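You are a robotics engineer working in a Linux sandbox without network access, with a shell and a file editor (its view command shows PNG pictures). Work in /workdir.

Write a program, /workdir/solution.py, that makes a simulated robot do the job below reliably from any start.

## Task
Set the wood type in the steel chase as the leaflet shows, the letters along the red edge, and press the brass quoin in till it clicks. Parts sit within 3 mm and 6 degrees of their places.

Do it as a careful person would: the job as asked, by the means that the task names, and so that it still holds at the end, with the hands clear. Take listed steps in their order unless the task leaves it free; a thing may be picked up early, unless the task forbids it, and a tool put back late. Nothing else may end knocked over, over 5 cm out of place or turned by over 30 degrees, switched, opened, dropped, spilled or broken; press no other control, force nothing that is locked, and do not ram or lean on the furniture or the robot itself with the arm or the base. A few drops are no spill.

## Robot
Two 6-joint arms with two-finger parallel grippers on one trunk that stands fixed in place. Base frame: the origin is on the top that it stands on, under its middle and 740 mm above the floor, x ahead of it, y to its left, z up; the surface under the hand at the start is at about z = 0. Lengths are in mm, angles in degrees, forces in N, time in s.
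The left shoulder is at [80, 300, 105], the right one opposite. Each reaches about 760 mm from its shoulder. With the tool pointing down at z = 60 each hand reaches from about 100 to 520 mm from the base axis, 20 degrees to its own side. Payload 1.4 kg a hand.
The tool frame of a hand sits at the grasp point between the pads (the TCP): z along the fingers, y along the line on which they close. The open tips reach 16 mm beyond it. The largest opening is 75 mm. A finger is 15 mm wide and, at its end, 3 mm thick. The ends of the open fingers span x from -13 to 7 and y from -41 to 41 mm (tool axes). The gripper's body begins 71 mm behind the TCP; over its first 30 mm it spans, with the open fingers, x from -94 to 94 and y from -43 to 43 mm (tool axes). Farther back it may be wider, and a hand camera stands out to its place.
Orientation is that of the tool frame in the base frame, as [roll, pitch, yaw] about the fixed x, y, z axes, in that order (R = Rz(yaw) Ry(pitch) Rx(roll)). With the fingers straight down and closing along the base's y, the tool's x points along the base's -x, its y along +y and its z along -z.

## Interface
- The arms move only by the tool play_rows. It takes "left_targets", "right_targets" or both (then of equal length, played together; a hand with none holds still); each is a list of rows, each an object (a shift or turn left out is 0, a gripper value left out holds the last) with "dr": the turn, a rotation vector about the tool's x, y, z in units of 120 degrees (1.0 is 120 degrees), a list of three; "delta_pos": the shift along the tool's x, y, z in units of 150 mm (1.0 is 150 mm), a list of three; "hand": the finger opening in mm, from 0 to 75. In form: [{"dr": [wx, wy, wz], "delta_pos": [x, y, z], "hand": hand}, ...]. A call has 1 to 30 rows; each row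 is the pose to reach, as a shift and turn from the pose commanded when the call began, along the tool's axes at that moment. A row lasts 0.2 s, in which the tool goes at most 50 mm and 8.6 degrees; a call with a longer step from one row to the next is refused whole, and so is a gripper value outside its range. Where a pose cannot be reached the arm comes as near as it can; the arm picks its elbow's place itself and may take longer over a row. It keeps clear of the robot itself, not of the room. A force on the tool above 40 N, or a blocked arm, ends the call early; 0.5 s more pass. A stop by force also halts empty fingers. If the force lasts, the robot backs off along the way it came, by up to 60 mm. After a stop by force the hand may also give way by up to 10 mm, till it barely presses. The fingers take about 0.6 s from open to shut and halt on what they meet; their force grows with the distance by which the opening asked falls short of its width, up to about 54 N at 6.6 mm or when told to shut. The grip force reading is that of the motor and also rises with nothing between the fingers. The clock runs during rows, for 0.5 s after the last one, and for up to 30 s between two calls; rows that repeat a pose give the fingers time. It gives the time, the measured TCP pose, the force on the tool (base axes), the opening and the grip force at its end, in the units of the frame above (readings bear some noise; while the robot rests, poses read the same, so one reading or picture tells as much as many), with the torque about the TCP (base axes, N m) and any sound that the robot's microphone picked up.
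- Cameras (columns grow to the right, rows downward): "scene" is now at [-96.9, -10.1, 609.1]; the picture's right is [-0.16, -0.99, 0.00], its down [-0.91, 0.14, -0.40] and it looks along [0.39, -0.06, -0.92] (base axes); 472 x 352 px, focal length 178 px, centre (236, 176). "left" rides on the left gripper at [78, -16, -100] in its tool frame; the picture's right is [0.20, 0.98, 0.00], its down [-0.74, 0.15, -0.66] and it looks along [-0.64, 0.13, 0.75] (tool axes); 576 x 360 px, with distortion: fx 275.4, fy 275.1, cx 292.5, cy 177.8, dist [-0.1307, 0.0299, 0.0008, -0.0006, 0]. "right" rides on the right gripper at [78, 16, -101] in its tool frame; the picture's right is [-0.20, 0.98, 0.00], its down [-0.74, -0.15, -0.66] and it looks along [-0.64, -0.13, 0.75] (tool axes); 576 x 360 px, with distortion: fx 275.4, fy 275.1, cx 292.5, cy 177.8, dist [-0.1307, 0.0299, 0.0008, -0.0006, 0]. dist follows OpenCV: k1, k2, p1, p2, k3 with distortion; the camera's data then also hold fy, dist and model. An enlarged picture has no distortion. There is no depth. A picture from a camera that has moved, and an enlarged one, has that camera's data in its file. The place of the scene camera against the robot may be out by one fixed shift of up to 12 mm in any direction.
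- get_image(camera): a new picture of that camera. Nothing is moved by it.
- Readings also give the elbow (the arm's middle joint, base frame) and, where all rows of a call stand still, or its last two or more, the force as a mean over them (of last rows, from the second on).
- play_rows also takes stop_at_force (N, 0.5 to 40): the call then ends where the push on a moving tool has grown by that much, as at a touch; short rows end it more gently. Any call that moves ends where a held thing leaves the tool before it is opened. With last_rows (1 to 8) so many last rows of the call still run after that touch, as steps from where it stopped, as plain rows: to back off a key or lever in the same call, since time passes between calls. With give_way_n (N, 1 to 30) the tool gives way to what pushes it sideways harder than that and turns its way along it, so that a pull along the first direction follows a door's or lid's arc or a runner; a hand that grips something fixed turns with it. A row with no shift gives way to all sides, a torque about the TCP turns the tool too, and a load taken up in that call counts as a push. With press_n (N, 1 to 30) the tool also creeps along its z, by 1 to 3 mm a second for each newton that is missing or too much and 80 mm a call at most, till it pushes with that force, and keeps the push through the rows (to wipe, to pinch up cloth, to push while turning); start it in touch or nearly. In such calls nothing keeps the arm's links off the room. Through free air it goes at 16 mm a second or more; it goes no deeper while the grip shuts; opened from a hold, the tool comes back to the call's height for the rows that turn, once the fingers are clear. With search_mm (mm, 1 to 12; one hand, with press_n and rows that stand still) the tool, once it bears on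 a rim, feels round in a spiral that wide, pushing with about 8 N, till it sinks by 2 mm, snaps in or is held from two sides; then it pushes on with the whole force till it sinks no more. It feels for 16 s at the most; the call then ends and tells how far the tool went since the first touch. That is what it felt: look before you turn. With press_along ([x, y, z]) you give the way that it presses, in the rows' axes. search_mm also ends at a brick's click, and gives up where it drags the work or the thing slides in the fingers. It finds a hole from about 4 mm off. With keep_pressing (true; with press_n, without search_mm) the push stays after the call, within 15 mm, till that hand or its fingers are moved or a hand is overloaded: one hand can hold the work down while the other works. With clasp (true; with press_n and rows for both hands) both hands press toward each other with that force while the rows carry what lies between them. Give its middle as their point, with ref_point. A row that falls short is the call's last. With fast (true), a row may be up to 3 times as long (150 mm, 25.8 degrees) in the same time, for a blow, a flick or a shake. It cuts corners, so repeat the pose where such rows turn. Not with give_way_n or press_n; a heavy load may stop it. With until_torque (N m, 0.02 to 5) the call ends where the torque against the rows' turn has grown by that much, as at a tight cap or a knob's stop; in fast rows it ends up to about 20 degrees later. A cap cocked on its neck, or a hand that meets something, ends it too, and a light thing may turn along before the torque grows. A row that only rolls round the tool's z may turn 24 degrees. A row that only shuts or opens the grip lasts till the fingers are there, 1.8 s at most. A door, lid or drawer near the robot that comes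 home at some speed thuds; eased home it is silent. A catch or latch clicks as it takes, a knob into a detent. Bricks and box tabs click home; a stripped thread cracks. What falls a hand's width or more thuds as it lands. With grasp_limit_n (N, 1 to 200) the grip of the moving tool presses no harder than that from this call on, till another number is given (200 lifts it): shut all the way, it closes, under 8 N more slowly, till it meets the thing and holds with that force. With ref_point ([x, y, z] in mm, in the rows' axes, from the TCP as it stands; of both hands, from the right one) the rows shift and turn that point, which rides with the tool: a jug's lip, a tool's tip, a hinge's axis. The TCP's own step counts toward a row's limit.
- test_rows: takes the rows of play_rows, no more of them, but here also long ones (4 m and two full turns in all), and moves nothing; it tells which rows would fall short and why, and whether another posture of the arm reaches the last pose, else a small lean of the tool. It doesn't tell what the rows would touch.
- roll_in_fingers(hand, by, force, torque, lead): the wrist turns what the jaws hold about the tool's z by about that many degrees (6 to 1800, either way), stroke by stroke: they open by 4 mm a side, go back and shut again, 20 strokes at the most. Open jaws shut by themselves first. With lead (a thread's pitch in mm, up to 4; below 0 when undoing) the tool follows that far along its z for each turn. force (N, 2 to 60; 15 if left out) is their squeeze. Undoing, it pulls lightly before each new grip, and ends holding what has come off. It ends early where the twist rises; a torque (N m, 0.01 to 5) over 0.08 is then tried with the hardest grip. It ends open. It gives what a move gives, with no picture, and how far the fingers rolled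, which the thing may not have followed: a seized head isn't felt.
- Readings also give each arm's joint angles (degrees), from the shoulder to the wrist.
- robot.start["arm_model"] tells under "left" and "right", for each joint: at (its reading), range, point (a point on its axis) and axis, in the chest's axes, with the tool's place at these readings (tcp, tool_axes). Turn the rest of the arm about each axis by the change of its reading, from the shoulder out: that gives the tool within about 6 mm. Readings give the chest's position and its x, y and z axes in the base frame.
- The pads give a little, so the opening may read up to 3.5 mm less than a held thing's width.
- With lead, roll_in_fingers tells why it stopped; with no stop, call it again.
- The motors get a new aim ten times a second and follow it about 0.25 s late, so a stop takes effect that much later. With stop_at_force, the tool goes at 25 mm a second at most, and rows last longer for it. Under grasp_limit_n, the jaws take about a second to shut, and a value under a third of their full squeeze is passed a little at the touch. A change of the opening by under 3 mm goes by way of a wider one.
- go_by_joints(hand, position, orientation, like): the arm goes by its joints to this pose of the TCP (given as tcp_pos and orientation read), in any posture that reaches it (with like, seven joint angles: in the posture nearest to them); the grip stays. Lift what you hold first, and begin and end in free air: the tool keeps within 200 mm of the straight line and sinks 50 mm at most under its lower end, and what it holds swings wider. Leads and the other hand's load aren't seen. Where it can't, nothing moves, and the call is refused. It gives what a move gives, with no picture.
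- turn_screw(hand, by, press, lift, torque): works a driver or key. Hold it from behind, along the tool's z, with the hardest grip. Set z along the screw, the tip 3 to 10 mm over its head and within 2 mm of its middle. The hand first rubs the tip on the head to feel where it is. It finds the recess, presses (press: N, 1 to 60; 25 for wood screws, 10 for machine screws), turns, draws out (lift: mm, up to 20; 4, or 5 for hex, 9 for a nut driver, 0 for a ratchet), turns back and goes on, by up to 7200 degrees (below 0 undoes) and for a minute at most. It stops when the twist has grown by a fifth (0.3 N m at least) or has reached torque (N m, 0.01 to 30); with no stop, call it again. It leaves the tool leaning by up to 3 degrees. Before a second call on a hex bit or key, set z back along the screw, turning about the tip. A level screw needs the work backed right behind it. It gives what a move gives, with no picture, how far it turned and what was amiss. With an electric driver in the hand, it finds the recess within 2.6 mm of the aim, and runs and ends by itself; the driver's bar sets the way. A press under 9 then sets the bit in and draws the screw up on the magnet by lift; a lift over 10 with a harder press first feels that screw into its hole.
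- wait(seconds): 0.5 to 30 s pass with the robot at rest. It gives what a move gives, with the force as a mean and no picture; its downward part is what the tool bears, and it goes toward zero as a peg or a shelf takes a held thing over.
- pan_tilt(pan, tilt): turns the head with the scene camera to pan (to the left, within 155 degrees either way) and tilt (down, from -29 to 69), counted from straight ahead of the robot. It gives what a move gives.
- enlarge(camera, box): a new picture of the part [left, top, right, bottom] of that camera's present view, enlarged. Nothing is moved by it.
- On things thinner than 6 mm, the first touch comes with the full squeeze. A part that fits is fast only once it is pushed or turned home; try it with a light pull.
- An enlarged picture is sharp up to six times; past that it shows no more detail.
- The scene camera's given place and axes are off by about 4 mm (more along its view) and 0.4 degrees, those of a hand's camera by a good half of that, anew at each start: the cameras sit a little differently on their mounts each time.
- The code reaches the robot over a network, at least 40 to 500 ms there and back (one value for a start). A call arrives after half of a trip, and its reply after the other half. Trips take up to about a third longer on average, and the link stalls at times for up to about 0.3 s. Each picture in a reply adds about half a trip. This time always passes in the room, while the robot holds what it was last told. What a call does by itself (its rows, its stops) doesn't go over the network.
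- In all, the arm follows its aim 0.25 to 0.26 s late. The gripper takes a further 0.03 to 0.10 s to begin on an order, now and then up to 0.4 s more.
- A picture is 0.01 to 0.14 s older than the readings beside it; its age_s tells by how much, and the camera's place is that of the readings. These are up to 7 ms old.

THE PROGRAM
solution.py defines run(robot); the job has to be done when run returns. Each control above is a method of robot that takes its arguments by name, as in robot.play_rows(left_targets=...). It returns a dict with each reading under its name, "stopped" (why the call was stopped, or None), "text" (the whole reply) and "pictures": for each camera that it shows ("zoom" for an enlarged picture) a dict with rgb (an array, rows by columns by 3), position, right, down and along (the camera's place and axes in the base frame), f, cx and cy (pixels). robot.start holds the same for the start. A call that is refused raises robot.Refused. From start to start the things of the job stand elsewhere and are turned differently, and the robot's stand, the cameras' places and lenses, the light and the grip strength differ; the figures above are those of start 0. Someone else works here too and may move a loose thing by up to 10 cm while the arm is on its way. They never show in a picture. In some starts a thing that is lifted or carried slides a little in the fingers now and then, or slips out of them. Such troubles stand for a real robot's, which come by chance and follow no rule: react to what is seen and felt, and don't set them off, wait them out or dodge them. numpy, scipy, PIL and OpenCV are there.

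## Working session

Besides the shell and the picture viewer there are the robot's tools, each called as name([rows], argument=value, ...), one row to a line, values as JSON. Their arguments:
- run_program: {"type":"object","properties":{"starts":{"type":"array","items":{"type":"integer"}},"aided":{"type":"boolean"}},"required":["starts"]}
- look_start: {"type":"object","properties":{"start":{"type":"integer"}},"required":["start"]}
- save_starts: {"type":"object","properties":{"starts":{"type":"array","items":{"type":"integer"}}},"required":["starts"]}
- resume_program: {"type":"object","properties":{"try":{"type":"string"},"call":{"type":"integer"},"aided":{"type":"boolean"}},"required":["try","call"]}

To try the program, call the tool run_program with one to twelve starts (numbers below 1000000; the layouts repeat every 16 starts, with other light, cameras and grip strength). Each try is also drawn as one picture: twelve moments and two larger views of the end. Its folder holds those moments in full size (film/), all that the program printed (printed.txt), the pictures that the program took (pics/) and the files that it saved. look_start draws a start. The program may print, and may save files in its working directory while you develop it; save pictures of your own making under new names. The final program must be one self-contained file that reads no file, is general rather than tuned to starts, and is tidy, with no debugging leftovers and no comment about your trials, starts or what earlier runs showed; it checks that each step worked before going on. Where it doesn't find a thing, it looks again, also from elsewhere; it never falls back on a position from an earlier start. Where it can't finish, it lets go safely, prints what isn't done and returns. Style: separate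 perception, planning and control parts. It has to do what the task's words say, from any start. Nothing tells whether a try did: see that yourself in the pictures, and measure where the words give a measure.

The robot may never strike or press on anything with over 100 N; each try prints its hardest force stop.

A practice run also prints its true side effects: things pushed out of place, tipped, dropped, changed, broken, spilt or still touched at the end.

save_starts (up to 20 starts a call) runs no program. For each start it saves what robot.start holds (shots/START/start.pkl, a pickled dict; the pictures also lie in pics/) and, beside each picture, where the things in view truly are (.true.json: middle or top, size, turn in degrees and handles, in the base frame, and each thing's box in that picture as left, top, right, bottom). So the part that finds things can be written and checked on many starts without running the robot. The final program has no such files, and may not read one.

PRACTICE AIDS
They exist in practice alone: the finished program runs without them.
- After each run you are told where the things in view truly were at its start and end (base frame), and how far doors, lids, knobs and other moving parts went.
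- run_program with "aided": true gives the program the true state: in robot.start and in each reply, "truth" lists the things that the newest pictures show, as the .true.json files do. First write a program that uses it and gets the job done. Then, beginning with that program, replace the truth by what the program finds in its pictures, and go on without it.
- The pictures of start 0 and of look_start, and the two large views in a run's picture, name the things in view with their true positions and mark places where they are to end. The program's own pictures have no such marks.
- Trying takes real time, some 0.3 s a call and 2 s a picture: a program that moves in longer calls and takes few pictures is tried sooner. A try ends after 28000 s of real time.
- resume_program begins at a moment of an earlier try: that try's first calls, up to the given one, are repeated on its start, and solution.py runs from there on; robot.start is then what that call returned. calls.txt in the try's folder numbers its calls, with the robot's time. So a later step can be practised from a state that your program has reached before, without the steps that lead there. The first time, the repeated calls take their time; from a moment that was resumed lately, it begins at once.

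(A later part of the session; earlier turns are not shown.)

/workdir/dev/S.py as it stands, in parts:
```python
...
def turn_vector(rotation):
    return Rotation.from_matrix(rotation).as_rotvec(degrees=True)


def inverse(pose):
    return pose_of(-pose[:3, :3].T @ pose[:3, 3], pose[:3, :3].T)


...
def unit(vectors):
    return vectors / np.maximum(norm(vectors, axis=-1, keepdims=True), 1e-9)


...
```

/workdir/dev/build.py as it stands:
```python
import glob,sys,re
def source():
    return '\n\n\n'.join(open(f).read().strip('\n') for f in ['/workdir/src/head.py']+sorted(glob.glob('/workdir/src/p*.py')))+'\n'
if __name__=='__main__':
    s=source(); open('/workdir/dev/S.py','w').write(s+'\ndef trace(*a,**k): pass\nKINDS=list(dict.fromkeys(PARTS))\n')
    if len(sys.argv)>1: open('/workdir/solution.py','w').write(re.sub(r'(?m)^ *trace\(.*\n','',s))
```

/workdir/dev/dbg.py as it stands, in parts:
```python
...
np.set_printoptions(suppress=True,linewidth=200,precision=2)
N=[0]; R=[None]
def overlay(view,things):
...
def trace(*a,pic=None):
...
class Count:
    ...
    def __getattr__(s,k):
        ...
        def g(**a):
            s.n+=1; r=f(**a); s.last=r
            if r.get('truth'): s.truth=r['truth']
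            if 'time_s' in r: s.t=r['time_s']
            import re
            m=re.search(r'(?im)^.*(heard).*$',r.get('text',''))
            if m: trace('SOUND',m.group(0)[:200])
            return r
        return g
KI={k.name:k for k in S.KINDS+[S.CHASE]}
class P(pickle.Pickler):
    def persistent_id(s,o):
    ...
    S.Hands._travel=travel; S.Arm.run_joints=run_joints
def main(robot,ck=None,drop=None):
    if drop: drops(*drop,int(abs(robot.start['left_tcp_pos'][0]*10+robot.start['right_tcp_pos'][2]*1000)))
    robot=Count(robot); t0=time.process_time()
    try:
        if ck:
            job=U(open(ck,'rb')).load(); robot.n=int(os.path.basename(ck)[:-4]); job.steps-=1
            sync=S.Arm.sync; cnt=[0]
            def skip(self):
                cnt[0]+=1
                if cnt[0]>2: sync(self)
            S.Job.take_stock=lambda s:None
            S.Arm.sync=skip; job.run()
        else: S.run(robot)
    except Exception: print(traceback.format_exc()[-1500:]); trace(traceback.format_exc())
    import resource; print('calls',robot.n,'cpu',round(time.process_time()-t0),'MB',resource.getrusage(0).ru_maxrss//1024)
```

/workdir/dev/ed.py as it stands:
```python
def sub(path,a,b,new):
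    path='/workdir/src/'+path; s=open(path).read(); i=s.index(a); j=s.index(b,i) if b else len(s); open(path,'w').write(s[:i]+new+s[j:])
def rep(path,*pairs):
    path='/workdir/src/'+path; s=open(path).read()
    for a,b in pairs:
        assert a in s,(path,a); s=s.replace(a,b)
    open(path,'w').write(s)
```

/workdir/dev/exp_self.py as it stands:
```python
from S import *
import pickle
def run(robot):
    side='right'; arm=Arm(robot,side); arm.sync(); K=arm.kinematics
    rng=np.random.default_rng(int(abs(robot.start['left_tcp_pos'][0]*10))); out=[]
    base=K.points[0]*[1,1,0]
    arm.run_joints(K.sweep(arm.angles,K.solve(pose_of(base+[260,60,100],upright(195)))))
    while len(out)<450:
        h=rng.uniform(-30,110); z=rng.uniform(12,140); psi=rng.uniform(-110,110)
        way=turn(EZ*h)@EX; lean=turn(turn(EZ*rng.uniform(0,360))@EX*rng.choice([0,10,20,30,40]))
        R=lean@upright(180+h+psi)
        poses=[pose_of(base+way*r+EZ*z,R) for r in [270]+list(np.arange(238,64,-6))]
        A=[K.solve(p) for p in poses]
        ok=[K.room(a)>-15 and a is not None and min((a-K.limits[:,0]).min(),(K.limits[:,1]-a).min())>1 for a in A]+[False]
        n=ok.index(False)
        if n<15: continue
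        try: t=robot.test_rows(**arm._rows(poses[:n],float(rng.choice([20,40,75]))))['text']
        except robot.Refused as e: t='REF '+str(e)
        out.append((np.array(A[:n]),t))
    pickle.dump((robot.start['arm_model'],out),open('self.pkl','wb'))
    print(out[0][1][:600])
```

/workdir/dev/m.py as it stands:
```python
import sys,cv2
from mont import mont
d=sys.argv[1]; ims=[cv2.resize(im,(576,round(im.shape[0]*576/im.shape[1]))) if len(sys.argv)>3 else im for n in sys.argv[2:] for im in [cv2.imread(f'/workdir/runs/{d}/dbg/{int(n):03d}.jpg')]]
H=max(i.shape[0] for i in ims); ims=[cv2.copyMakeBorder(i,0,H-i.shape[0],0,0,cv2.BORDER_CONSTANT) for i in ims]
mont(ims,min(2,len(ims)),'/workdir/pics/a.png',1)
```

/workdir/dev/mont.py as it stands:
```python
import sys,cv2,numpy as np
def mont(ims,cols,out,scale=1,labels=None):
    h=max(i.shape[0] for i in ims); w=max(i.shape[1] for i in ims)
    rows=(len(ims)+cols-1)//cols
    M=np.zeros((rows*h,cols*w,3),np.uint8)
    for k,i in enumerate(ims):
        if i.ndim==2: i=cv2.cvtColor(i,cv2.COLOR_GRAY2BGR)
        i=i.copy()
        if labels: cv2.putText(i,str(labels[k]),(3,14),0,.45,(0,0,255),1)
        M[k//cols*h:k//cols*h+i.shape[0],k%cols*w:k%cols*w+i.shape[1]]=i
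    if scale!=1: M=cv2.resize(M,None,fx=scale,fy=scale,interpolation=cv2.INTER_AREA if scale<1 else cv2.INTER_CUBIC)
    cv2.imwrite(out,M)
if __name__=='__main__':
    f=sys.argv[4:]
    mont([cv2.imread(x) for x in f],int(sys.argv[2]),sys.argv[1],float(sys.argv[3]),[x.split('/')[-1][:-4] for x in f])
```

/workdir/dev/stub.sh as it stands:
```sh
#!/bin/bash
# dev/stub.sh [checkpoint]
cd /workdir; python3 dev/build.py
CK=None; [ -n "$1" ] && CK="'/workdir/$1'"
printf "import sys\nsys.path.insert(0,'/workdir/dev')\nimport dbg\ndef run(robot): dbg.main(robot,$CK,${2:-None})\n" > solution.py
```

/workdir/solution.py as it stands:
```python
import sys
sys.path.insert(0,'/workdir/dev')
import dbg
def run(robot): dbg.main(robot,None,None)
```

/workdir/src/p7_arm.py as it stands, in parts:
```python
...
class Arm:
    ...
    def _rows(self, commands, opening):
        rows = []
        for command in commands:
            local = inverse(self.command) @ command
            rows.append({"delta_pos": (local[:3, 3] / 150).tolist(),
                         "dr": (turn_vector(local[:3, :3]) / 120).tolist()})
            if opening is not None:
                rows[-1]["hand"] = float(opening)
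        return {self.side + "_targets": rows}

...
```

run_program(starts=[61,63,70,48,55,57])

```text
start 61: the program ran to its end; ended at 950 s after 623 calls; force stops 0; side effects: none; picture: runs/023_start61/film.png
truly, at the start (base frame, mm): letter y block middle [125.0, 36.0, 12.0], turned 179.0 degrees; letter k block middle [219.0, 166.0, 18.0], turned 106.0 degrees; letter o block middle [210.0, -276.0, 18.0], turned -107.0 degrees; letter o block middle [372.0, 230.0, 18.0], turned 150.0 degrees; letter p block middle [363.0, 44.0, 18.0], turned 170.0 degrees; letter s block middle [436.0, -154.0, 18.0], turned -147.0 degrees; bat block middle [434.0, 20.0, 18.0], turned -110.0 degrees; word block middle [436.0, 90.0, 18.0], turned 44.0 degrees; pumpkin block middle [39.0, -136.0, 12.0], turned -156.0 degrees; spacing strip middle [31.0, 152.0, 9.0], turned 94.0 degrees; spacing strip middle [313.0, -311.0, 15.0], turned -48.0 degrees; spring quoin middle [284.0, 277.0, 16.0], turned 100.0 degrees; type project board middle [315.0, -5.0, 3.0], turned -90.0 degrees; steel chase middle [265.0, -5.0, 12.0], turned -90.0 degrees; type leaflet middle [592.0, 1.0, 133.0], turned -89.0 degrees
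truly, at the end (base frame, mm): letter y block middle [296.0, 44.0, 21.0], turned -90.0 degrees; letter k block middle [296.0, 22.0, 21.0], turned -90.0 degrees; letter o block middle [296.0, -19.0, 21.0], turned -90.0 degrees; letter o block middle [296.0, 1.0, 21.0], turned 90.0 degrees; letter p block middle [296.0, -38.0, 21.0], turned -90.0 degrees; letter s block middle [296.0, -56.0, 21.0], turned -90.0 degrees; bat block middle [259.0, 38.0, 21.0], turned -90.0 degrees; word block middle [259.0, -7.0, 21.0], turned -90.0 degrees; pumpkin block middle [259.0, -49.0, 21.0], turned -90.0 degrees; spacing strip middle [240.0, -5.0, 18.0], turned 90.0 degrees; spacing strip middle [278.0, -5.0, 18.0], turned 90.0 degrees; spring quoin middle [228.0, -5.0, 19.0], turned 90.0 degrees; steel chase middle [265.0, -5.0, 12.0], turned -90.0 degrees; type project board middle [315.0, -5.0, 3.0], turned -90.0 degrees
Going on after this: the strip slipped out of the left hand.
Going on after this: the quoin has shifted in the fingers.
The forme is set, and the quoin has clicked.
calls 623 cpu 56 MB 528

start 63: the program ran to its end; ended at 809 s after 586 calls; force stops 0; side effects: none; picture: runs/023_start63/film.png
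truly, at the start (base frame, mm): letter y block middle [293.0, -303.0, 18.0], turned 64.0 degrees; letter k block middle [160.0, 166.0, 17.0], turned -41.0 degrees; letter o block middle [267.0, 106.0, 18.0], turned 4.0 degrees; letter o block middle [422.0, 91.0, 18.0], turned 81.0 degrees; letter p block middle [256.0, 380.0, 18.0], turned 132.0 degrees; letter s block middle [419.0, 33.0, 18.0], turned -45.0 degrees; bat block middle [131.0, 12.0, 12.0], turned -128.0 degrees; word block middle [169.0, 285.0, 18.0], turned 174.0 degrees; pumpkin block middle [125.0, -143.0, 12.0], turned -144.0 degrees; spacing strip middle [329.0, 267.0, 15.0], turned 98.0 degrees; spacing strip middle [256.0, -167.0, 15.0], turned 71.0 degrees; spring quoin middle [400.0, 228.0, 16.0], turned -87.0 degrees; type project board middle [315.0, -5.0, 3.0], turned -90.0 degrees; type leaflet middle [592.0, 20.0, 133.0], turned -89.0 degrees; steel chase middle [265.0, -5.0, 12.0], turned -90.0 degrees
truly, at the end (base frame, mm): letter y block middle [296.0, 44.0, 21.0], turned -90.0 degrees; letter k block middle [296.0, 22.0, 21.0], turned -90.0 degrees; letter o block middle [296.0, 1.0, 21.0], turned -90.0 degrees; letter o block middle [296.0, -19.0, 21.0], turned 90.0 degrees; letter p block middle [296.0, -38.0, 21.0], turned -90.0 degrees; letter s block middle [296.0, -57.0, 21.0], turned -90.0 degrees; bat block middle [259.0, 38.0, 21.0], turned -90.0 degrees; word block middle [259.0, -7.0, 21.0], turned -90.0 degrees; pumpkin block middle [259.0, -49.0, 21.0], turned -90.0 degrees; spacing strip middle [240.0, 0.0, 23.0], turned 90.0 degrees; spacing strip middle [278.0, -5.0, 18.0], turned 90.0 degrees; spring quoin middle [228.0, -5.0, 19.0], turned -90.0 degrees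; steel chase middle [265.0, -5.0, 12.0], turned -90.0 degrees; type project board middle [315.0, -5.0, 3.0], turned -90.0 degrees
Going on after this: the right arm has no free way.
Going on after this: the left arm has no free way.
Going on after this: the strip has shifted in the fingers.
The forme is set, and the quoin has clicked.
calls 586 cpu 45 MB 529

start 70: the program ran to its end; ended at 495 s after 627 calls; force stops 0; side effects: none; picture: runs/023_start70/film.png
truly, at the start (base frame, mm): letter k block middle [188.0, 2.0, 18.0], turned 90.0 degrees; letter o block middle [449.0, -88.0, 18.0], turned -151.0 degrees; letter p block middle [398.0, -215.0, 18.0], turned 9.0 degrees; letter s block middle [317.0, -423.0, 18.0], turned -96.0 degrees; bat block middle [402.0, -375.0, 18.0], turned 41.0 degrees; word block middle [307.0, 306.0, 16.0], turned 44.0 degrees; pumpkin block middle [157.0, -297.0, 16.0], turned -146.0 degrees; spacing strip middle [190.0, 154.0, 15.0], turned 179.0 degrees; spacing strip middle [376.0, -276.0, 15.0], turned -172.0 degrees; spring quoin middle [183.0, 234.0, 16.0], turned -15.0 degrees; type project board middle [315.0, -105.0, 3.0], turned -90.0 degrees; steel chase middle [265.0, -105.0, 12.0], turned -90.0 degrees; type leaflet middle [588.0, -92.0, 133.0], turned -88.0 degrees
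truly, at the end (base frame, mm): letter y block middle [228.0, -467.0, 18.0], turned 84.0 degrees; letter k block middle [188.0, 2.0, 18.0], turned 90.0 degrees; letter o block middle [115.0, -412.0, 12.0], turned 162.0 degrees; letter o block middle [449.0, -88.0, 18.0], turned -151.0 degrees; letter p block middle [398.0, -215.0, 18.0], turned 9.0 degrees; letter s block middle [317.0, -423.0, 18.0], turned -96.0 degrees; bat block middle [402.0, -375.0, 18.0], turned 41.0 degrees; word block middle [307.0, 306.0, 16.0], turned 44.0 degrees; pumpkin block middle [157.0, -297.0, 16.0], turned -146.0 degrees; spacing strip middle [190.0, 154.0, 15.0], turned 179.0 degrees; spacing strip middle [376.0, -276.0, 15.0], turned -173.0 degrees; spring quoin middle [183.0, 234.0, 16.0], turned -16.0 degrees; steel chase middle [265.0, -105.0, 12.0], turned -90.0 degrees; type project board middle [315.0, -105.0, 3.0], turned -90.0 degrees; type leaflet middle [588.0, -92.0, 133.0], turned -88.0 degrees
Going on after this: the right arm has no free way.
Going on after this: the right arm has no free way.
Going on after this: the right arm has no free way.
Going on after this: the right arm has no free way.
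Going on after this: the right arm has no free way.
Going on after this: the right arm has no free way.
Going on after this: the right arm has no free way.
Going on after this: the right arm has no free way.
Going on after this: the right arm has no free way.
Going on after this: the right arm has no free way.
Going on after this: the right arm has no free way.
Going on after this: the right arm has no free way.
Going on after this: the right arm has no free way.
Going on after this: the right arm has no free way.
Going on after this: the right arm has no free way.
Going on after this: the right arm has no free way.
Going on after this: the right arm has no free way.
Going on after this: the right arm has no free way.
Going on after this: the right arm has no free way.
Going on after this: the right arm has no free way.
Going on after this: the right arm has no free way.
Going on after this: the right arm has no free way.
Going on after this: the right arm has no free way.
Going on after this: the right arm has no free way.
Going on after this: the right arm has no free way.
Going on after this: the right arm has no free way.
Going on after this: the right arm has no free way.
Going on after this: the right arm has no free way.
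Going on after this: the right arm has no free way.
Not done. Not set: Y, K, O, O, P, S, strip, bat, word, pumpkin, strip, quoin
calls 627 cpu 115 MB 566

start 48: the program ran to its end; ended at 1105 s after 873 calls; force stops 0; side effects: none; picture: runs/023_start48/film.png
truly, at the start (base frame, mm): letter y block middle [425.0, -210.0, 18.0], turned 26.0 degrees; letter k block middle [179.0, 131.0, 18.0], turned 104.0 degrees; letter o block middle [151.0, -305.0, 12.0], turned 167.0 degrees; letter o block middle [112.0, -38.0, 12.0], turned -54.0 degrees; letter p block middle [158.0, -235.0, 16.0], turned 141.0 degrees; letter s block middle [429.0, -263.0, 18.0], turned -133.0 degrees; bat block middle [281.0, -292.0, 18.0], turned -113.0 degrees; word block middle [309.0, 249.0, 18.0], turned 72.0 degrees; pumpkin block middle [221.0, -211.0, 18.0], turned -4.0 degrees; spacing strip middle [420.0, 65.0, 15.0], turned 176.0 degrees; spacing strip middle [340.0, -438.0, 15.0], turned 130.0 degrees; spring quoin middle [168.0, 65.0, 16.0], turned 33.0 degrees; type project board middle [315.0, -105.0, 3.0], turned -90.0 degrees; steel chase middle [265.0, -105.0, 12.0], turned -90.0 degrees; type leaflet middle [590.0, -105.0, 133.0], turned -90.0 degrees
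truly, at the end (base frame, mm): letter y block middle [296.0, -56.0, 21.0], turned -90.0 degrees; letter k block middle [296.0, -78.0, 21.0], turned -90.0 degrees; letter o block middle [296.0, -119.0, 21.0], turned 90.0 degrees; letter o block middle [296.0, -99.0, 21.0], turned -90.0 degrees; letter p block middle [296.0, -138.0, 21.0], turned -90.0 degrees; letter s block middle [296.0, -157.0, 21.0], turned -90.0 degrees; bat block middle [259.0, -62.0, 21.0], turned -90.0 degrees; word block middle [259.0, -107.0, 21.0], turned -90.0 degrees; pumpkin block middle [259.0, -149.0, 21.0], turned -90.0 degrees; spacing strip middle [278.0, -104.0, 18.0], turned 90.0 degrees; spacing strip middle [240.0, -104.0, 18.0], turned -90.0 degrees; spring quoin middle [228.0, -105.0, 19.0], turned 90.0 degrees; steel chase middle [265.0, -105.0, 12.0], turned -90.0 degrees; type project board middle [315.0, -105.0, 3.0], turned -90.0 degrees; type leaflet middle [590.0, -105.0, 133.0], turned -90.0 degrees
Going on after this: no hand can take hold of the quoin.
Going on after this: no hand can take hold of the quoin.
Going on after this: the fingers didn't close on the quoin.
Going on after this: the fingers didn't close on the quoin.
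Going on after this: the fingers didn't close on the quoin.
Going on after this: the fingers didn't close on the quoin.
Going on after this: the fingers didn't close on the quoin.
Going on after this: the fingers didn't close on the quoin.
Going on after this: no hand can take hold of the quoin.
Going on after this: the fingers didn't close on the quoin.
The forme is set, and the quoin has clicked.
calls 873 cpu 178 MB 569

start 55: the program ran to its end; ended at 933 s after 628 calls; force stops 0; side effects: none; picture: runs/023_start55/film.png
truly, at the start (base frame, mm): letter y block middle [169.0, 110.0, 18.0], turned 66.0 degrees; letter k block middle [385.0, 124.0, 18.0], turned 120.0 degrees; letter o block middle [402.0, 338.0, 18.0], turned 105.0 degrees; letter o block middle [327.0, 536.0, 18.0], turned -43.0 degrees; letter p block middle [359.0, 600.0, 17.0], turned -20.0 degrees; letter s block middle [68.0, -162.0, 12.0], turned -99.0 degrees; bat block middle [436.0, 63.0, 18.0], turned 137.0 degrees; word block middle [343.0, 361.0, 18.0], turned -64.0 degrees; pumpkin block middle [214.0, 92.0, 18.0], turned -90.0 degrees; spacing strip middle [444.0, 445.0, 15.0], turned -115.0 degrees; spacing strip middle [226.0, -169.0, 15.0], turned 31.0 degrees; spring quoin middle [379.0, 229.0, 16.0], turned 122.0 degrees; type project board middle [315.0, 195.0, 3.0], turned -90.0 degrees; type leaflet middle [591.0, 261.0, 133.0], turned -90.0 degrees; steel chase middle [265.0, 195.0, 12.0], turned -90.0 degrees
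truly, at the end (base frame, mm): letter y block middle [296.0, 244.0, 21.0], turned -90.0 degrees; letter k block middle [296.0, 222.0, 21.0], turned -90.0 degrees; letter o block middle [296.0, 201.0, 21.0], turned 90.0 degrees; letter o block middle [296.0, 181.0, 21.0], turned -90.0 degrees; letter p block middle [296.0, 162.0, 21.0], turned -90.0 degrees; letter s block middle [296.0, 144.0, 21.0], turned -90.0 degrees; bat block middle [259.0, 238.0, 21.0], turned -90.0 degrees; word block middle [259.0, 193.0, 21.0], turned -90.0 degrees; pumpkin block middle [259.0, 151.0, 21.0], turned -90.0 degrees; spacing strip middle [278.0, 195.0, 18.0], turned 90.0 degrees; spacing strip middle [240.0, 196.0, 18.0], turned -90.0 degrees; spring quoin middle [228.0, 195.0, 19.0], turned 90.0 degrees; steel chase middle [265.0, 195.0, 12.0], turned -90.0 degrees; type project board middle [315.0, 195.0, 3.0], turned -90.0 degrees; type leaflet middle [591.0, 261.0, 133.0], turned -90.0 degrees
Going on after this: the left arm can't reach the S.
The forme is set, and the quoin has clicked.
calls 628 cpu 49 MB 566

start 57: the program ran to its end; ended at 329 s after 618 calls; force stops 0; side effects: none; picture: runs/023_start57/film.png
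truly, at the start (base frame, mm): letter k block middle [386.0, 108.0, 18.0], turned 18.0 degrees; letter o block middle [228.0, -309.0, 18.0], turned -12.0 degrees; letter o block middle [232.0, 210.0, 18.0], turned 151.0 degrees; letter p block middle [321.0, 319.0, 18.0], turned -96.0 degrees; letter s block middle [143.0, -231.0, 9.0], turned -142.0 degrees; bat block middle [393.0, -335.0, 18.0], turned -171.0 degrees; word block middle [217.0, 355.0, 16.0], turned 34.0 degrees; pumpkin block middle [416.0, -163.0, 18.0], turned 106.0 degrees; spacing strip middle [314.0, 208.0, 15.0], turned -36.0 degrees; spacing strip middle [269.0, -216.0, 15.0], turned -154.0 degrees; spring quoin middle [134.0, 203.0, 14.0], turned -3.0 degrees; type project board middle [315.0, -55.0, 3.0], turned -90.0 degrees; steel chase middle [265.0, -55.0, 12.0], turned -90.0 degrees; type leaflet middle [590.0, -54.0, 133.0], turned -92.0 degrees
truly, at the end (base frame, mm): letter y block middle [295.0, -6.0, 21.0], turned -90.0 degrees; letter k block middle [295.0, -29.0, 21.0], turned -90.0 degrees; letter o block middle [228.0, -309.0, 18.0], turned -12.0 degrees; letter o block middle [305.0, 106.0, 18.0], turned 150.0 degrees; letter p block middle [321.0, 319.0, 18.0], turned -96.0 degrees; letter s block middle [143.0, -231.0, 9.0], turned -142.0 degrees; bat block middle [393.0, -335.0, 18.0], turned -171.0 degrees; word block middle [217.0, 355.0, 16.0], turned 34.0 degrees; pumpkin block middle [416.0, -163.0, 18.0], turned 106.0 degrees; spacing strip middle [314.0, 208.0, 15.0], turned -36.0 degrees; spacing strip middle [269.0, -216.0, 15.0], turned -154.0 degrees; spring quoin middle [134.0, 203.0, 14.0], turned -3.0 degrees; steel chase middle [265.0, -55.0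, 12.0], turned -90.0 degrees; type project board middle [315.0, -55.0, 3.0], turned -90.0 degrees
Going on after this: the right arm has no free way.
Going on after this: the left arm has no free way.
Going on after this: the left arm has no free way.
Going on after this: the left arm has no free way.
Going on after this: the left arm has no free way.
Going on after this: the left arm has no free way.
Going on after this: the left arm has no free way.
Going on after this: the left arm has no free way.
Going on after this: the left arm has no free way.
Going on after this: the left arm has no free way.
Going on after this: the left arm has no free way.
Going on after this: the left arm has no free way.
Going on after this: the left arm has no free way.
Going on after this: the left arm has no free way.
Going on after this: the left arm has no free way.
Going on after this: the left arm has no free way.
Going on after this: the left arm has no free way.
Going on after this: the left arm has no free way.
Going on after this: the left arm has no free way.
Going on after this: the left arm has no free way.
Going on after this: the left arm has no free way.
Going on after this: the left arm has no free way.
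Going on after this: the left arm has no free way.
Going on after this: the left arm has no free way.
Going on after this: the left arm has no free way.
Going on after this: the left arm has no free way.
Going on after this: the left arm has no free way.
Going on after this: the left arm has no free way.
Going on after this: the left arm has no free way.
Going on after this: the left arm has no free way.
Going on after this: the left arm has no free way.
Not done. Not set: O, O, P, S, strip, bat, word, pumpkin, strip, quoin
calls 618 cpu 85 MB 530
```

```bash
cd /workdir/runs; ls 023_start57; grep -n -B12 -A6 -m2 "TROUBLE" 023_start57/trace.txt | cut -c1-200; echo ======; grep -n -B8 -A5 -m1 "TROUBLE" 023_start70/trace.txt | cut -c1-200
```

```text
calls.txt
ck
dbg
film
film.png
pics
printed.txt
solution.py
trace.txt
31-[69] == move Y [ 207. -404.   16.] right [ 328. -272.   16.] 7.2 lean 0 0 
32-[72] look right (array([-0.3,  0.2,  0.2]), np.True_) 
33-[73] inspect Y 0.91 [ 0.1  0.1  0.   0.  -0.   0.7] #4
34-[75]    settle 0 [-1.1 -0.4  0.   0.1  0.1  0.2] 
35-[76]    settle 0 [-0.  -0.4  0.2  0.3  0.2  0.1] 
36-[77] gripped 27.0 28.0 55.0 
37-[81] look right (array([ 1.6, -2.2,  0.1]), np.True_) 
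38-[82] fit_held 0.86 [-0.6 -0.1 -0.4] across 0.7 swing -1.3 
39-[82] held Y 0.86 27.0 #5
40-[83]    settle 0 [-0.6  0.4  0.2  0.5  0.   0.3] 
41-[87] step 0 Y None 0 
42-[87] == move Y [ 328. -271.   16.] right set 2.2 lean 0 0.0 
43:[101] TROUBLE the right arm has no free way 
44-[102] step 0 Y None 0 
45-[102] == move Y [ 328. -271.   16.] right [ 388. -252.   16.] 6.7 lean 0 0 
46-[105] look right (array([ 0.4, -0.1, -0.2]), True) 
47-[106] inspect Y 0.91 [-1.5  1.9  0.   0.  -0.  -0.3] #6
48-[108]    settle 0 [ 0.8  0.5 -0.2 -0.2  0.   0.3] 
49-[109]    settle 0 [ 0.2  0.8  0.  -0.1  0.1 -0. ] 
--
110-[199] step 1 K 0.3 0 
111-[199] step 2 O None 0 
112-[199] == move O [236. 213.  16.] left [248. 108.  16.] 7.5 lean 0 0 
113-[204] look left (array([-1.3, -0.9,  1.8]), np.True_) 
114-[205] inspect O 0.92 [-0.1  0.2  0.   0.   0.   0.3] #20
115-[205] seed [106. 280.  20.] 0.78 pumpkin 0.44 [105. 290.  10.] 0 
116-[205] seed [106. 239.  20.] 0.46 bat 0.37 [110. 230.  10.] 0 
117-[205] seed [106. 329.  20.] 0.45 P 0.4 [115. 315.  10.] 0 
118-[205] seed [308. 321.  20.] 0.38 P 0.0 [292. 311.  16.] 0 
119-[207]    settle 0 [-1.   0.1 -1.2 -0.1  0.2  0.1] 
120-[212]    settle 3 [ 2.5 -0.5  1.6 -0.3 -0.5  0.3] 
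121-[213] gripped 18.9 20.0 54.7 
122:[226] TROUBLE the left arm has no free way 
123-[239] TROUBLE the left arm has no free way 
124-[252] TROUBLE the left arm has no free way 
125-[265] TROUBLE the left arm has no free way 
126-[278] TROUBLE the left arm has no free way 
127-[291] TROUBLE the left arm has no free way 
128-[304] TROUBLE the left arm has no free way 
======
55-[160] step 0 Y None 0 
56-[160] == move Y [ 228. -469.   16.] right set 1.8 lean 0 0.0 
57-[163] look right (array([ 0.9,  2.8, -0.2]), np.True_) 
58-[164] inspect Y 0.92 [-0.4 -0.2  0.  -0.   0.  -0.2] #9
59-[164] seed [ 122. -413.   20.] 0.94 O 0.76 [ 118. -415.   10.] 0 
60-[168]    settle 2 [ 0.3 -0.1 -1.1  0.1 -0.   0.1] 
61-[170]    settle 1 [ 0.3  0.2 -1.5 -0.  -0.2 -0.1] 
62-[171] gripped 26.7 28 58.7 
63:[186] TROUBLE the right arm has no free way 
64-[201] TROUBLE the right arm has no free way 
65-[216] TROUBLE the right arm has no free way 
66-[231] TROUBLE the right arm has no free way 
67-[246] TROUBLE the right arm has no free way 
68-[261] TROUBLE the right arm has no free way 
```

```bash
cd /workdir/runs; grep -h -i "short" 023_start57/replies.txt | cut -c1-420 | sed 's/[0-9]\+/N/g' | sort | uniq -c | sort -rn | head; grep -h -i "short" 023_start57/replies.txt | head -5 | cut -c1-600;  grep -h -i "short" 023_start70/replies.txt | head -3 | cut -c1-600
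```

```text
grep: 023_start57/replies.txt: No such file or directory
grep: 023_start57/replies.txt: No such file or directory
grep: 023_start70/replies.txt: No such file or directory
```

```bash
cd /workdir/runs; sed -n '85,103p' 023_start57/calls.txt | cut -c1-260; ls 021_start41 022_start3; grep -n "can_follow\|test_rows" -r ../dev/exp_self.py
```

```text
85 70.2 s play_rows
86 71.2 s play_rows
87 72.6 s play_rows
88 72.9 s test_rows
89 73.0 s test_rows
90 73.2 s test_rows
91 73.4 s test_rows
92 73.6 s test_rows
93 73.8 s test_rows
94 74.0 s test_rows
95 74.2 s test_rows
96 74.3 s test_rows
97 74.5 s test_rows
98 74.7 s test_rows
99 74.9 s test_rows
100 75.1 s test_rows
101 75.3 s test_rows
102 76.2 s play_rows
103 78.2 s test_rows
021_start41:
calls.txt
ck
dbg
film
film.png
pics
printed.txt
solution.py
trace.txt

022_start3:
calls.txt
film
film.png
pics
printed.txt
self.pkl
solution.py
17:        try: t=robot.test_rows(**arm._rows(poses[:n],float(rng.choice([20,40,75]))))['text']
```

```bash
cd /workdir; python3 - <<'EOF'
s=open('dev/dbg.py').read()
s=s.replace("""            if m: trace('SOUND',m.group(0)[:200])
""","""            if m: trace('SOUND',m.group(0)[:200])
            if k=='test_rows' and 'short' in r['text']: trace('TEST',len(next(iter(a.values()))),r['text'][:330].replace('\\n',' | '))
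            if s.n>=LIMIT[0]: raise Limit()
""").replace("N=[0]; R=[None]","N=[0]; R=[None]; LIMIT=[1e9]\nclass Limit(BaseException): pass").replace("def main(robot,ck=None,drop=None):\n","def main(robot,ck=None,drop=None,limit=1e9):\n    LIMIT[0]=limit\n").replace("    except Exception: print","    except Limit: print('limit')\n    except Exception: print")
open('dev/dbg.py','w').write(s)
s=open('dev/stub.sh').read().replace('${2:-None})','${2:-None},${3:-1e9})'); open('dev/stub.sh','w').write(s)
EOF
ls runs/023_start57/ck | head -20; dev/stub.sh runs/023_start57/ck/87.pkl None 101; cat solution.py
```

```text
102.pkl
121.pkl
148.pkl
155.pkl
174.pkl
199.pkl
227.pkl
240.pkl
253.pkl
266.pkl
279.pkl
292.pkl
305.pkl
318.pkl
331.pkl
344.pkl
357.pkl
370.pkl
383.pkl
396.pkl
import sys
sys.path.insert(0,'/workdir/dev')
import dbg
def run(robot): dbg.main(robot,'/workdir/runs/023_start57/ck/87.pkl',None,101)
```

resume_program(try="023_start57", call=87)

```text
start 57: the program ran to its end; ended at 75 s after 14 calls; force stops 0; side effects: none; picture: runs/024_start57/film.png
truly, at the start (base frame, mm): letter k block middle [386.0, 108.0, 18.0], turned 18.0 degrees; letter o block middle [228.0, -309.0, 18.0], turned -12.0 degrees; letter o block middle [232.0, 210.0, 18.0], turned 151.0 degrees; letter p block middle [321.0, 319.0, 18.0], turned -96.0 degrees; letter s block middle [143.0, -231.0, 9.0], turned -142.0 degrees; bat block middle [393.0, -335.0, 18.0], turned -171.0 degrees; word block middle [217.0, 355.0, 16.0], turned 34.0 degrees; pumpkin block middle [416.0, -163.0, 18.0], turned 106.0 degrees; spacing strip middle [314.0, 208.0, 15.0], turned -36.0 degrees; spacing strip middle [269.0, -216.0, 15.0], turned -154.0 degrees;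 spring quoin middle [134.0, 203.0, 14.0], turned -3.0 degrees; type project board middle [315.0, -55.0, 3.0], turned -90.0 degrees; steel chase middle [265.0, -55.0, 12.0], turned -90.0 degrees; type leaflet middle [590.0, -54.0, 133.0], turned -92.0 degrees
truly, at the end (base frame, mm): letter y block middle [323.0, -273.0, 18.0], turned 90.0 degrees; letter k block middle [386.0, 108.0, 18.0], turned 18.0 degrees; letter o block middle [228.0, -309.0, 18.0], turned -12.0 degrees; letter o block middle [232.0, 210.0, 18.0], turned 151.0 degrees; letter p block middle [321.0, 319.0, 18.0], turned -96.0 degrees; letter s block middle [143.0, -231.0, 9.0], turned -142.0 degrees; bat block middle [393.0, -335.0, 18.0], turned -171.0 degrees; word block middle [217.0, 355.0, 16.0], turned 34.0 degrees; pumpkin block middle [416.0, -163.0, 18.0], turned 106.0 degrees; spacing strip middle [314.0, 208.0, 15.0], turned -36.0 degrees; spacing strip middle [269.0, -216.0, 15.0], turned -154.0 degrees; spring quoin middle [134.0, 203.0, 14.0], turned -3.0 degrees; type project board middle [315.0, -55.0, 3.0], turned -90.0 degrees; steel chase middle [265.0, -55.0, 12.0], turned -90.0 degrees; type leaflet middle [590.0, -54.0, 133.0], turned -92.0 degrees
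limit
calls 101 cpu 1 MB 107
```

```bash
cd /workdir; cut -c1-380 runs/024_start57/trace.txt
```

```text
[87] step 0 Y None 0 
[87] == move Y [ 328. -271.   16.] right set 2.2 lean 0 0.0 
[88] TEST 16 right hand would fall short: row 16 (row 16: joint 6 at its end (1 is at the shoulder); short by 3.0 mm and 139.0 degrees; another posture of the arm reaches the last pose) 
[89] TEST 17 right hand would fall short: row 17 (row 17: joint 6 at its end (1 is at the shoulder); short by 10.0 mm and 138.0 degrees; another posture of the arm reaches the last pose) 
[90] TEST 18 right hand would fall short: row 18 (row 18: joint 6 at its end (1 is at the shoulder); short by 23.0 mm and 139.0 degrees; another posture of the arm reaches the last pose) 
[91] TEST 16 right hand would fall short: row 16 (row 16: joint 6 at its end (1 is at the shoulder); short by 3.0 mm and 139.0 degrees; another posture of the arm reaches the last pose) 
[92] TEST 16 right hand would fall short: row 16 (row 16: joint 6 at its end (1 is at the shoulder); short by 12.0 mm and 138.0 degrees; another posture of the arm reaches the last pose) 
[93] TEST 17 right hand would fall short: row 17 (row 17: joint 6 at its end (1 is at the shoulder); short by 12.0 mm and 138.0 degrees; another posture of the arm reaches the last pose) 
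[94] TEST 19 right hand would fall short: row 19 (row 19: joint 6 at its end (1 is at the shoulder); short by 15.0 mm and 139.0 degrees; another posture of the arm reaches the last pose) 
[95] TEST 16 right hand would fall short: row 16 (row 16: joint 6 at its end (1 is at the shoulder); short by 3.0 mm and 139.0 degrees; another posture of the arm reaches the last pose) 
[96] TEST 17 right hand would fall short: row 17 (row 17: joint 6 at its end (1 is at the shoulder); short by 10.0 mm and 138.0 degrees; another posture of the arm reaches the last pose) 
[97] TEST 18 right hand would fall short: row 18 (row 18: joint 6 at its end (1 is at the shoulder); short by 23.0 mm and 139.0 degrees; another posture of the arm reaches the last pose) 
[98] TEST 16 right hand would fall short: row 16 (row 16: joint 6 at its end (1 is at the shoulder); short by 3.0 mm and 139.0 degrees; another posture of the arm reaches the last pose) 
[99] TEST 16 right hand would fall short: row 16 (row 16: joint 6 at its end (1 is at the shoulder); short by 12.0 mm and 138.0 degrees; another posture of the arm reaches the last pose) 
[100] TEST 17 right hand would fall short: row 17 (row 17: joint 6 at its end (1 is at the shoulder); short by 12.0 mm and 138.0 degrees; another posture of the arm reaches the last pose) 
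[101] TEST 19 right hand would fall short: row 19 (row 19: joint 6 at its end (1 is at the shoulder); short by 15.0 mm and 139.0 degrees; another posture of the arm reaches the last pose) 
```

```bash
cd /workdir; cat > /tmp/e.py <<'EOF'
import sys; sys.path.insert(0,'/workdir/dev')
from ed import *
rep('p7_arm.py',
('''        rows = []
        for command in commands:
            local = inverse(self.command) @ command
            rows.append({"delta_pos": (local[:3, 3] / 150).tolist(),
                         "dr": (turn_vector(local[:3, :3]) / 120).tolist()})
''','''        rows, turned = [], np.zeros(3)
        for command in commands:
            local = inverse(self.command) @ command
            short_way = turn_vector(local[:3, :3])
            turned = min(short_way, short_way - 360 * unit(short_way), key=lambda way, last=turned: norm(way - last))
            rows.append({"delta_pos": (local[:3, 3] / 150).tolist(), "dr": (turned / 120).tolist()})
'''))
EOF
python3 /tmp/e.py; dev/stub.sh runs/023_start57/ck/227.pkl None 245
```

```text
(no output)
```

resume_program(try="023_start57", call=227)

```text
start 57: the program ran to its end; ended at 247 s after 18 calls; force stops 0; side effects: none; picture: runs/025_start57/film.png
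truly, at the start (base frame, mm): letter k block middle [386.0, 108.0, 18.0], turned 18.0 degrees; letter o block middle [228.0, -309.0, 18.0], turned -12.0 degrees; letter o block middle [232.0, 210.0, 18.0], turned 151.0 degrees; letter p block middle [321.0, 319.0, 18.0], turned -96.0 degrees; letter s block middle [143.0, -231.0, 9.0], turned -142.0 degrees; bat block middle [393.0, -335.0, 18.0], turned -171.0 degrees; word block middle [217.0, 355.0, 16.0], turned 34.0 degrees; pumpkin block middle [416.0, -163.0, 18.0], turned 106.0 degrees; spacing strip middle [314.0, 208.0, 15.0], turned -36.0 degrees; spacing strip middle [269.0, -216.0, 15.0], turned -154.0 degrees; spring quoin middle [134.0, 203.0, 14.0], turned -3.0 degrees; type project board middle [315.0, -55.0, 3.0], turned -90.0 degrees; steel chase middle [265.0, -55.0, 12.0], turned -90.0 degrees; type leaflet middle [590.0, -54.0, 133.0], turned -92.0 degrees
truly, at the end (base frame, mm): letter y block middle [295.0, -6.0, 21.0], turned -90.0 degrees; letter k block middle [295.0, -29.0, 21.0], turned -90.0 degrees; letter o block middle [228.0, -309.0, 18.0], turned -12.0 degrees; letter o block middle [244.0, 104.0, 18.0], turned -30.0 degrees; letter p block middle [321.0, 319.0, 18.0], turned -96.0 degrees; letter s block middle [143.0, -231.0, 9.0], turned -142.0 degrees; bat block middle [393.0, -335.0, 18.0], turned -171.0 degrees; word block middle [217.0, 355.0, 16.0], turned 34.0 degrees; pumpkin block middle [416.0, -163.0, 18.0], turned 106.0 degrees; spacing strip middle [314.0, 208.0, 15.0], turned -36.0 degrees; spacing strip middle [269.0, -216.0, 15.0], turned -154.0 degrees; spring quoin middle [134.0, 203.0, 14.0], turned -3.0 degrees; steel chase middle [265.0, -55.0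, 12.0], turned -90.0 degrees; type project board middle [315.0, -55.0, 3.0], turned -90.0 degrees; type leaflet middle [590.0, -54.0, 133.0], turned -92.0 degrees
limit
calls 245 cpu 1 MB 146
```

```bash
cd /workdir; cut -c1-330 runs/025_start57/trace.txt; ls runs/023_start70/ck | sort -n | head -12
```

```text
[231] look left (array([0.2, 0.3, 0.3]), True) 
[232] fit_held 0.88 [-0.5  0.1  0.1] across 0.4 swing -1.3 
[232] held O 0.88 19.1 #1
[233]    settle 0 [-0.  -0.1 -0.2  0.   0.   0. ] 
[237] step 2 O None 0 
[237] == move O [248. 108.  16.] right set 2.6 lean 0 0.0 
[242] look right (array([-0.2,  1. ,  0.2]), True) 
[243] inspect O 0.91 [-0.1 -0.6  0.  -0.  -0.  -0.4] #2
71.pkl
160.pkl
187.pkl
202.pkl
217.pkl
232.pkl
247.pkl
262.pkl
277.pkl
292.pkl
307.pkl
322.pkl
```

```bash
cd /workdir; dev/stub.sh runs/023_start70/ck/187.pkl None 205; sed -n 1,56p runs/023_start70/trace.txt | cut -c1-150
```

```text
[1] sync True 
[2] sync True 
[25] seed [142. 238.  20.] 0.99 quoin 0.83 [186. 230.  16.] 0 
[25] seed [ 398. -218.   20.] 0.99 P 0.83 [ 402. -219.   16.] 0 
[25] seed [190.  -2.  20.] 0.95 K 0.9 [191.  -1.  16.] 0 
[25] seed [442. -89.  20.] 0.94 O 0.86 [452. -92.  16.] 0 
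[25] seed [ 356. -280.   20.] 0.88 strip 0.68 [ 378. -280.   15.] 0 
[25] seed [145. 148.  20.] 0.84 strip 0.77 [193. 151.  15.] 0 
[25] seed [ 172. -303.   20.] 0.8 pumpkin 0.87 [ 161. -300.   15.] 13 
[25] seed [294. 277.  20.] 0.69 S 0.42 [299. 291.  15.] 90 
[25] seed [ 240. -463.   20.] 0.53 S 0.38 [ 233. -470.   16.] 0 
[25] seed [154. 214.  20.] 0.33 Y 0.3 [148. 222.  10.] 0 
[25] seed [156. 132.  20.] 0.2 word 0.28 [150. 114.  15.] 90 
[25] survey 20 ['Y', 'O', 'bat', 'word'] #1
[48] seed [ 318. -424.   20.] 0.98 S 0.81 [ 320. -427.   16.] 0 
[48] seed [ 384. -369.   20.] 0.76 P 0.61 [ 399. -377.   16.] 0 
[48] seed [155. 214.  20.] 0.28 Y 0.3 [148. 221.  10.] 0 
[48] seed [156. 134.  20.] 0.25 O 0.27 [152. 130.  10.] 90 
[48] seed [  0. 391.  20.] 0.24 word 0.27 [ 13. 368.  15.] 90 
[48] survey 20 ['Y', 'O', 'bat', 'word'] #2
[71] rejudge S 0.81 0 -> S 0.81 [ 320. -427.   16.] 0 
[71] seed [ 403. -376.   20.] 1.0 bat 0.85 [ 405. -379.   16.] 0 
[71] seed [  0. 391.  20.] 0.34 word 0.28 [ 13. 366.  15.] 90 
[71] seed [93. 48. 20.] 0.3 P 0.33 [98. 52. 10.] 0 
[71] seed [155. 214.  20.] 0.29 Y 0.3 [149. 220.  10.] 0 
[71] seed [156. 134.  20.] 0.25 O 0.27 [152. 130.  10.] 90 
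[71] survey 20 ['Y', 'O', 'word'] #3
[94] seed [  0. 391.  20.] 0.29 word 0.28 [ 13. 366.  15.] 90 
[94] seed [154. 214.  20.] 0.28 Y 0.32 [148. 220.  10.] 0 
[94] seed [156. 134.  20.] 0.25 O 0.27 [152. 130.  10.] 90 
[94] seed [ 243. -462.   20.] 0.19 Y 0.0 [ 239. -476.   16.] 0 
[94] survey 20 ['Y', 'O', 'word'] #4
[117] rejudge S 0.81 0 -> S 0.81 [ 320. -427.   16.] 0 
[117] seed [ 242. -462.   20.] 0.38 Y 0.1 [ 239. -477.   16.] 0 
[117] seed [155. 214.  20.] 0.28 Y 0.31 [148. 222.  10.] 0 
[117] seed [156. 134.  20.] 0.27 O 0.27 [152. 130.  10.] 90 
[117] seed [  0. 391.  20.] 0.23 word 0.27 [ 13. 367.  15.] 90 
[117] survey 20 ['Y', 'O', 'word'] #5
[140] rejudge S 0.81 0 -> S 0.81 [ 320. -427.   16.] 0 
[140] seed [  0. 388.  20.] 0.34 word 0.27 [ 13. 363.  15.] 90 
[140] seed [93. 48. 20.] 0.3 P 0.33 [97. 52. 10.] 0 
[140] seed [155. 214.  20.] 0.28 Y 0.3 [148. 220.  10.] 0 
[140] seed [156. 134.  20.] 0.25 O 0.27 [152. 130.  10.] 90 
[140] survey 20 ['Y', 'O', 'word'] #6
[144] fingers left [-0.7  0.6 -1.5] 
[145] look left (array([10.2,  8.9,  2.8]), np.False_) 
[148] look left (array([10.5,  3.8, -0.4]), np.True_) 
[149] rejudge S 0.42 90 -> word 0.6 [310. 302.  15.] 9 
[149] scan [299. 291.   6.] 1 ['Y', 'O'] #7
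[155] fingers right [ 0.7  0.8 -2.9] 
[156] look right (array([10.7, -8.3,  3.6]), np.True_) 
[159] look right (array([-0.1,  5. , -3.9]), np.True_) 
[160] seed [ 237. -472.   20.] 0.84 Y 0.93 [ 228. -469.   16.] 0 
[160] scan [ 320. -427.    6.] 1 ['O'] #8
[160] step 0 Y None 0 
[160] == move Y [ 228. -469.   16.] right set 1.8 lean 0 0.0 
```

resume_program(try="023_start70", call=187)

```text
start 70: the program ran to its end; ended at 256 s after 18 calls; force stops 0; side effects: none; picture: runs/026_start70/film.png
truly, at the start (base frame, mm): letter k block middle [188.0, 2.0, 18.0], turned 90.0 degrees; letter o block middle [449.0, -88.0, 18.0], turned -151.0 degrees; letter p block middle [398.0, -215.0, 18.0], turned 9.0 degrees; letter s block middle [317.0, -423.0, 18.0], turned -96.0 degrees; bat block middle [402.0, -375.0, 18.0], turned 41.0 degrees; word block middle [307.0, 306.0, 16.0], turned 44.0 degrees; pumpkin block middle [157.0, -297.0, 16.0], turned -146.0 degrees; spacing strip middle [190.0, 154.0, 15.0], turned 179.0 degrees; spacing strip middle [376.0, -276.0, 15.0], turned -172.0 degrees; spring quoin middle [183.0, 234.0, 16.0], turned -15.0 degrees; type project board middle [315.0, -105.0, 3.0], turned -90.0 degrees; steel chase middle [265.0, -105.0, 12.0], turned -90.0 degrees; type leaflet middle [588.0, -92.0, 133.0], turned -88.0 degrees
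truly, at the end (base frame, mm): letter y block middle [383.0, -126.0, 18.0], turned -60.0 degrees; letter k block middle [188.0, 2.0, 18.0], turned 90.0 degrees; letter o block middle [115.0, -412.0, 12.0], turned 162.0 degrees; letter o block middle [449.0, -88.0, 18.0], turned -151.0 degrees; letter p block middle [398.0, -215.0, 18.0], turned 9.0 degrees; word block middle [307.0, 306.0, 16.0], turned 44.0 degrees; pumpkin block middle [157.0, -297.0, 16.0], turned -146.0 degrees; spacing strip middle [190.0, 154.0, 15.0], turned 179.0 degrees; spacing strip middle [376.0, -276.0, 15.0], turned -173.0 degrees; spring quoin middle [183.0, 234.0, 16.0], turned -16.0 degrees; type project board middle [315.0, -105.0, 3.0], turned -90.0 degrees; steel chase middle [265.0, -105.0, 12.0], turned -90.0 degrees; type leaflet middle [588.0, -92.0, 133.0], turned -88.0 degrees
limit
calls 205 cpu 9 MB 177
```

```bash
cd /workdir; cut -c1-330 runs/026_start70/trace.txt
```

```text
[191] look right (array([1.4, 1.5, 1. ]), True) 
[192] fit_held 0.88 [-0.1  0.   0.1] across 0.0 swing -0.8 
[192] held Y 0.88 26.9 #1
[192] seed [ 319. -112.   20.] 0.52 O 0.24 [ 320. -120.   28.] 0 
[192] seed [319. -96.  20.] 0.19 S 0.32 [ 321. -114.   28.] 0 
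[195]    settle 2 [-0.5  0.2 -0.1  0.2  0.2  0.1] 
[199] step 0 Y None 0 
[199] == move Y [ 388. -128.   16.] right set 1.7 lean 0 0.0 
[202] look right (array([-0.5, -0.1, -0.5]), True) 
[203] inspect Y 0.86 [-1.5 -1.4  0.   0.   0.   0.1] #2
[203] seed [ 319. -112.   20.] 0.46 K 0.22 [ 318. -128.   28.] 0 
```

```bash
cd /workdir; tail -75 runs/023_start63/trace.txt | grep -v "settle\|seed" | cut -c1-170
```

```text
[491] down [ -1.2 -10.3  -1.3  -0.1  -0.2   0. ] [-0.6  0.8  3.6] 
[495] look right (array([ 0.6, -0.2, -0.2]), True) 
[495] chase 0.67 [ 0.05 -0.    0.    0.    0.    0.06] #74
[496]    flat/raised 0.88 0.89 [-0.1 -0.8  1.2 -0.2 -0.3  0.1] 
[496] check pumpkin 0.88 [ -0.4 -10.6   0.    0.    0.   -0.2] #75
[496] step 9 pumpkin 10.6 0 
[499] look right (array([-0.4, -0.2, -0. ]), True) 
[502] pushed [ 1.1  1.4 -0.5  0.1 -0.1  0.3] [-0.1 -1.5  0. ] 
[504] look right (array([ 0.7, -0.4,  0.3]), True) 
[504] chase 0.71 [-0.06 -0.11 -0.   -0.    0.    0.05] #76
[505]    flat/raised 0.86 0.87 [-0.1 -0.3  0.8  0.3 -0.4  0.1] 
[505] check pumpkin 0.86 [-0.4 -0.   0.   0.1  0.1 -0.3] #77
[505] step 9 pumpkin 0.0 1 
[505] step 10 strip None 0 
[505] == move strip [335. 269.  15.] left set 1.8 lean 0 0.0 
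[510] look left (array([ 0.1, -0.3,  0.1]), True) 
[511] inspect strip 0.65 [ 0.4 -0.7  0.  -0.  -0.  -0.1] #78
[511] rival strip 0.66 [ 0.7 -1.4 -0.  -0.  -0.  -0.2] #79
[517] gripped 6.9 8 52.3 
[521] look left (array([-0.4, -0.5, -0.3]), True) 
[521] chase 0.73 [-0.11  0.22 -0.    0.    0.   -0.11] #80
[522] fit_held 0.64 [-0.9  0.2  3.2] across -1.2 swing -3.0 
[522] held strip 0.64 6.9 #81
[528] down [-3.2 -6.9  1.5 -0.  -0.2  0.2] [-0.2 -1.1  4.6] 
[532] look left (array([ 0.1, -0.2, -0.4]), True) 
[532] chase 0.73 [ 0.1  -0.18 -0.   -0.    0.    0.08] #82
[533]    flat/raised 0.62 0.72 [-0.5  6.5  5.4  6.9 -1.4  1.1] 
[533] check strip 0.62 [-0.  -6.1  0.  -0.1  0.  -0.2] #83
[533] step 10 strip 6.1 0 
[536] look left (array([0.1, 0.4, 0. ]), True) 
[539] pushed [ 0.1 -2.   0.  -0.1 -0.1 -0. ] [-1.4  1.2 -1.6] 
[541] look left (array([0.7, 0.6, 0.5]), True) 
[541] chase 0.76 [-0.14  0.94 -0.   -0.   -0.   -0.07] #84
[542]    flat/raised 0.56 0.65 [-0.5  0.8  5.  -1.7 -1.2 -0.4] 
[542] check strip 0.56 [ 0.   0.8 -0.   0.1 -0.  -0.6] #85
[542] step 10 strip -0.8 1 
[542] step 11 quoin None 0 
[542] == move quoin [406. 230.  16.] left set 1.7 lean 0 0.0 
[545] look left (array([ 0.1, -0.2, -0.1]), True) 
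[546] inspect quoin 0.56 [ 0.9  0.6 -0.   0.  -0.   0. ] #86
[546] rival quoin 0.72 [ 1.3 -2.5 -0.   0.  -0.   0.1] #87
[551] gripped 13.4 14 52.3 
[555] look left (array([-0.4, -0.5, -0.4]), True) 
[555] chase 0.76 [ 0.02 -0.73 -0.    0.    0.   -0.06] #88
[556] fit_held 0.69 [-0.9 -0.3  0.3] across 0.5 swing 0.9 
[556] held quoin 0.69 13.4 #89
[567] deeper 8.0 [-0.9 -0.2  6.1] 
[568] deeper 7.6 [-0.1 -2.1 10.9] 
[569] down [ 2.1 -0.3  7.3  0.7 -1.4 -0.1] [-0.6 -1.8 13.6] 
[573] look left (array([0.2, 0.3, 0.2]), True) 
[573] chase 0.73 [ 0.11  0.16 -0.    0.    0.   -0.03] #90
[574]    flat/raised 0.59 0.71 [-3.6  6.1 14.3  7.3  2.9  1.4] 
[574] check quoin 0.59 [ 0.   0.5  0.  -0.  -0.  -0.3] #91
[574] step 11 quoin -0.5 0 
[580] SOUND heard: snap 
[580] press 0 [-0.6 -0.1 -0.7  0.  -0.2 -0.1] [-1.2  0.5  4.8] 
[583] look left (array([0. , 0.1, 0.1]), True) 
[583] chase 0.69 [ 0.35 -0.09 -0.   -0.    0.    0.1 ] #92
[584]    flat/raised 0.71 0.74 [-1.3  1.5  3.4  2.5  2.7  0.1] 
[584] check quoin 0.71 [ 0.  -1.4  0.   0.   0.1  0.3] #93
[584] step 11 quoin 1.4 1 
```

```bash
cd /workdir; python3 dev/m.py 023_start63 78 81 83 85 84 93
```

```text
(no output)
```

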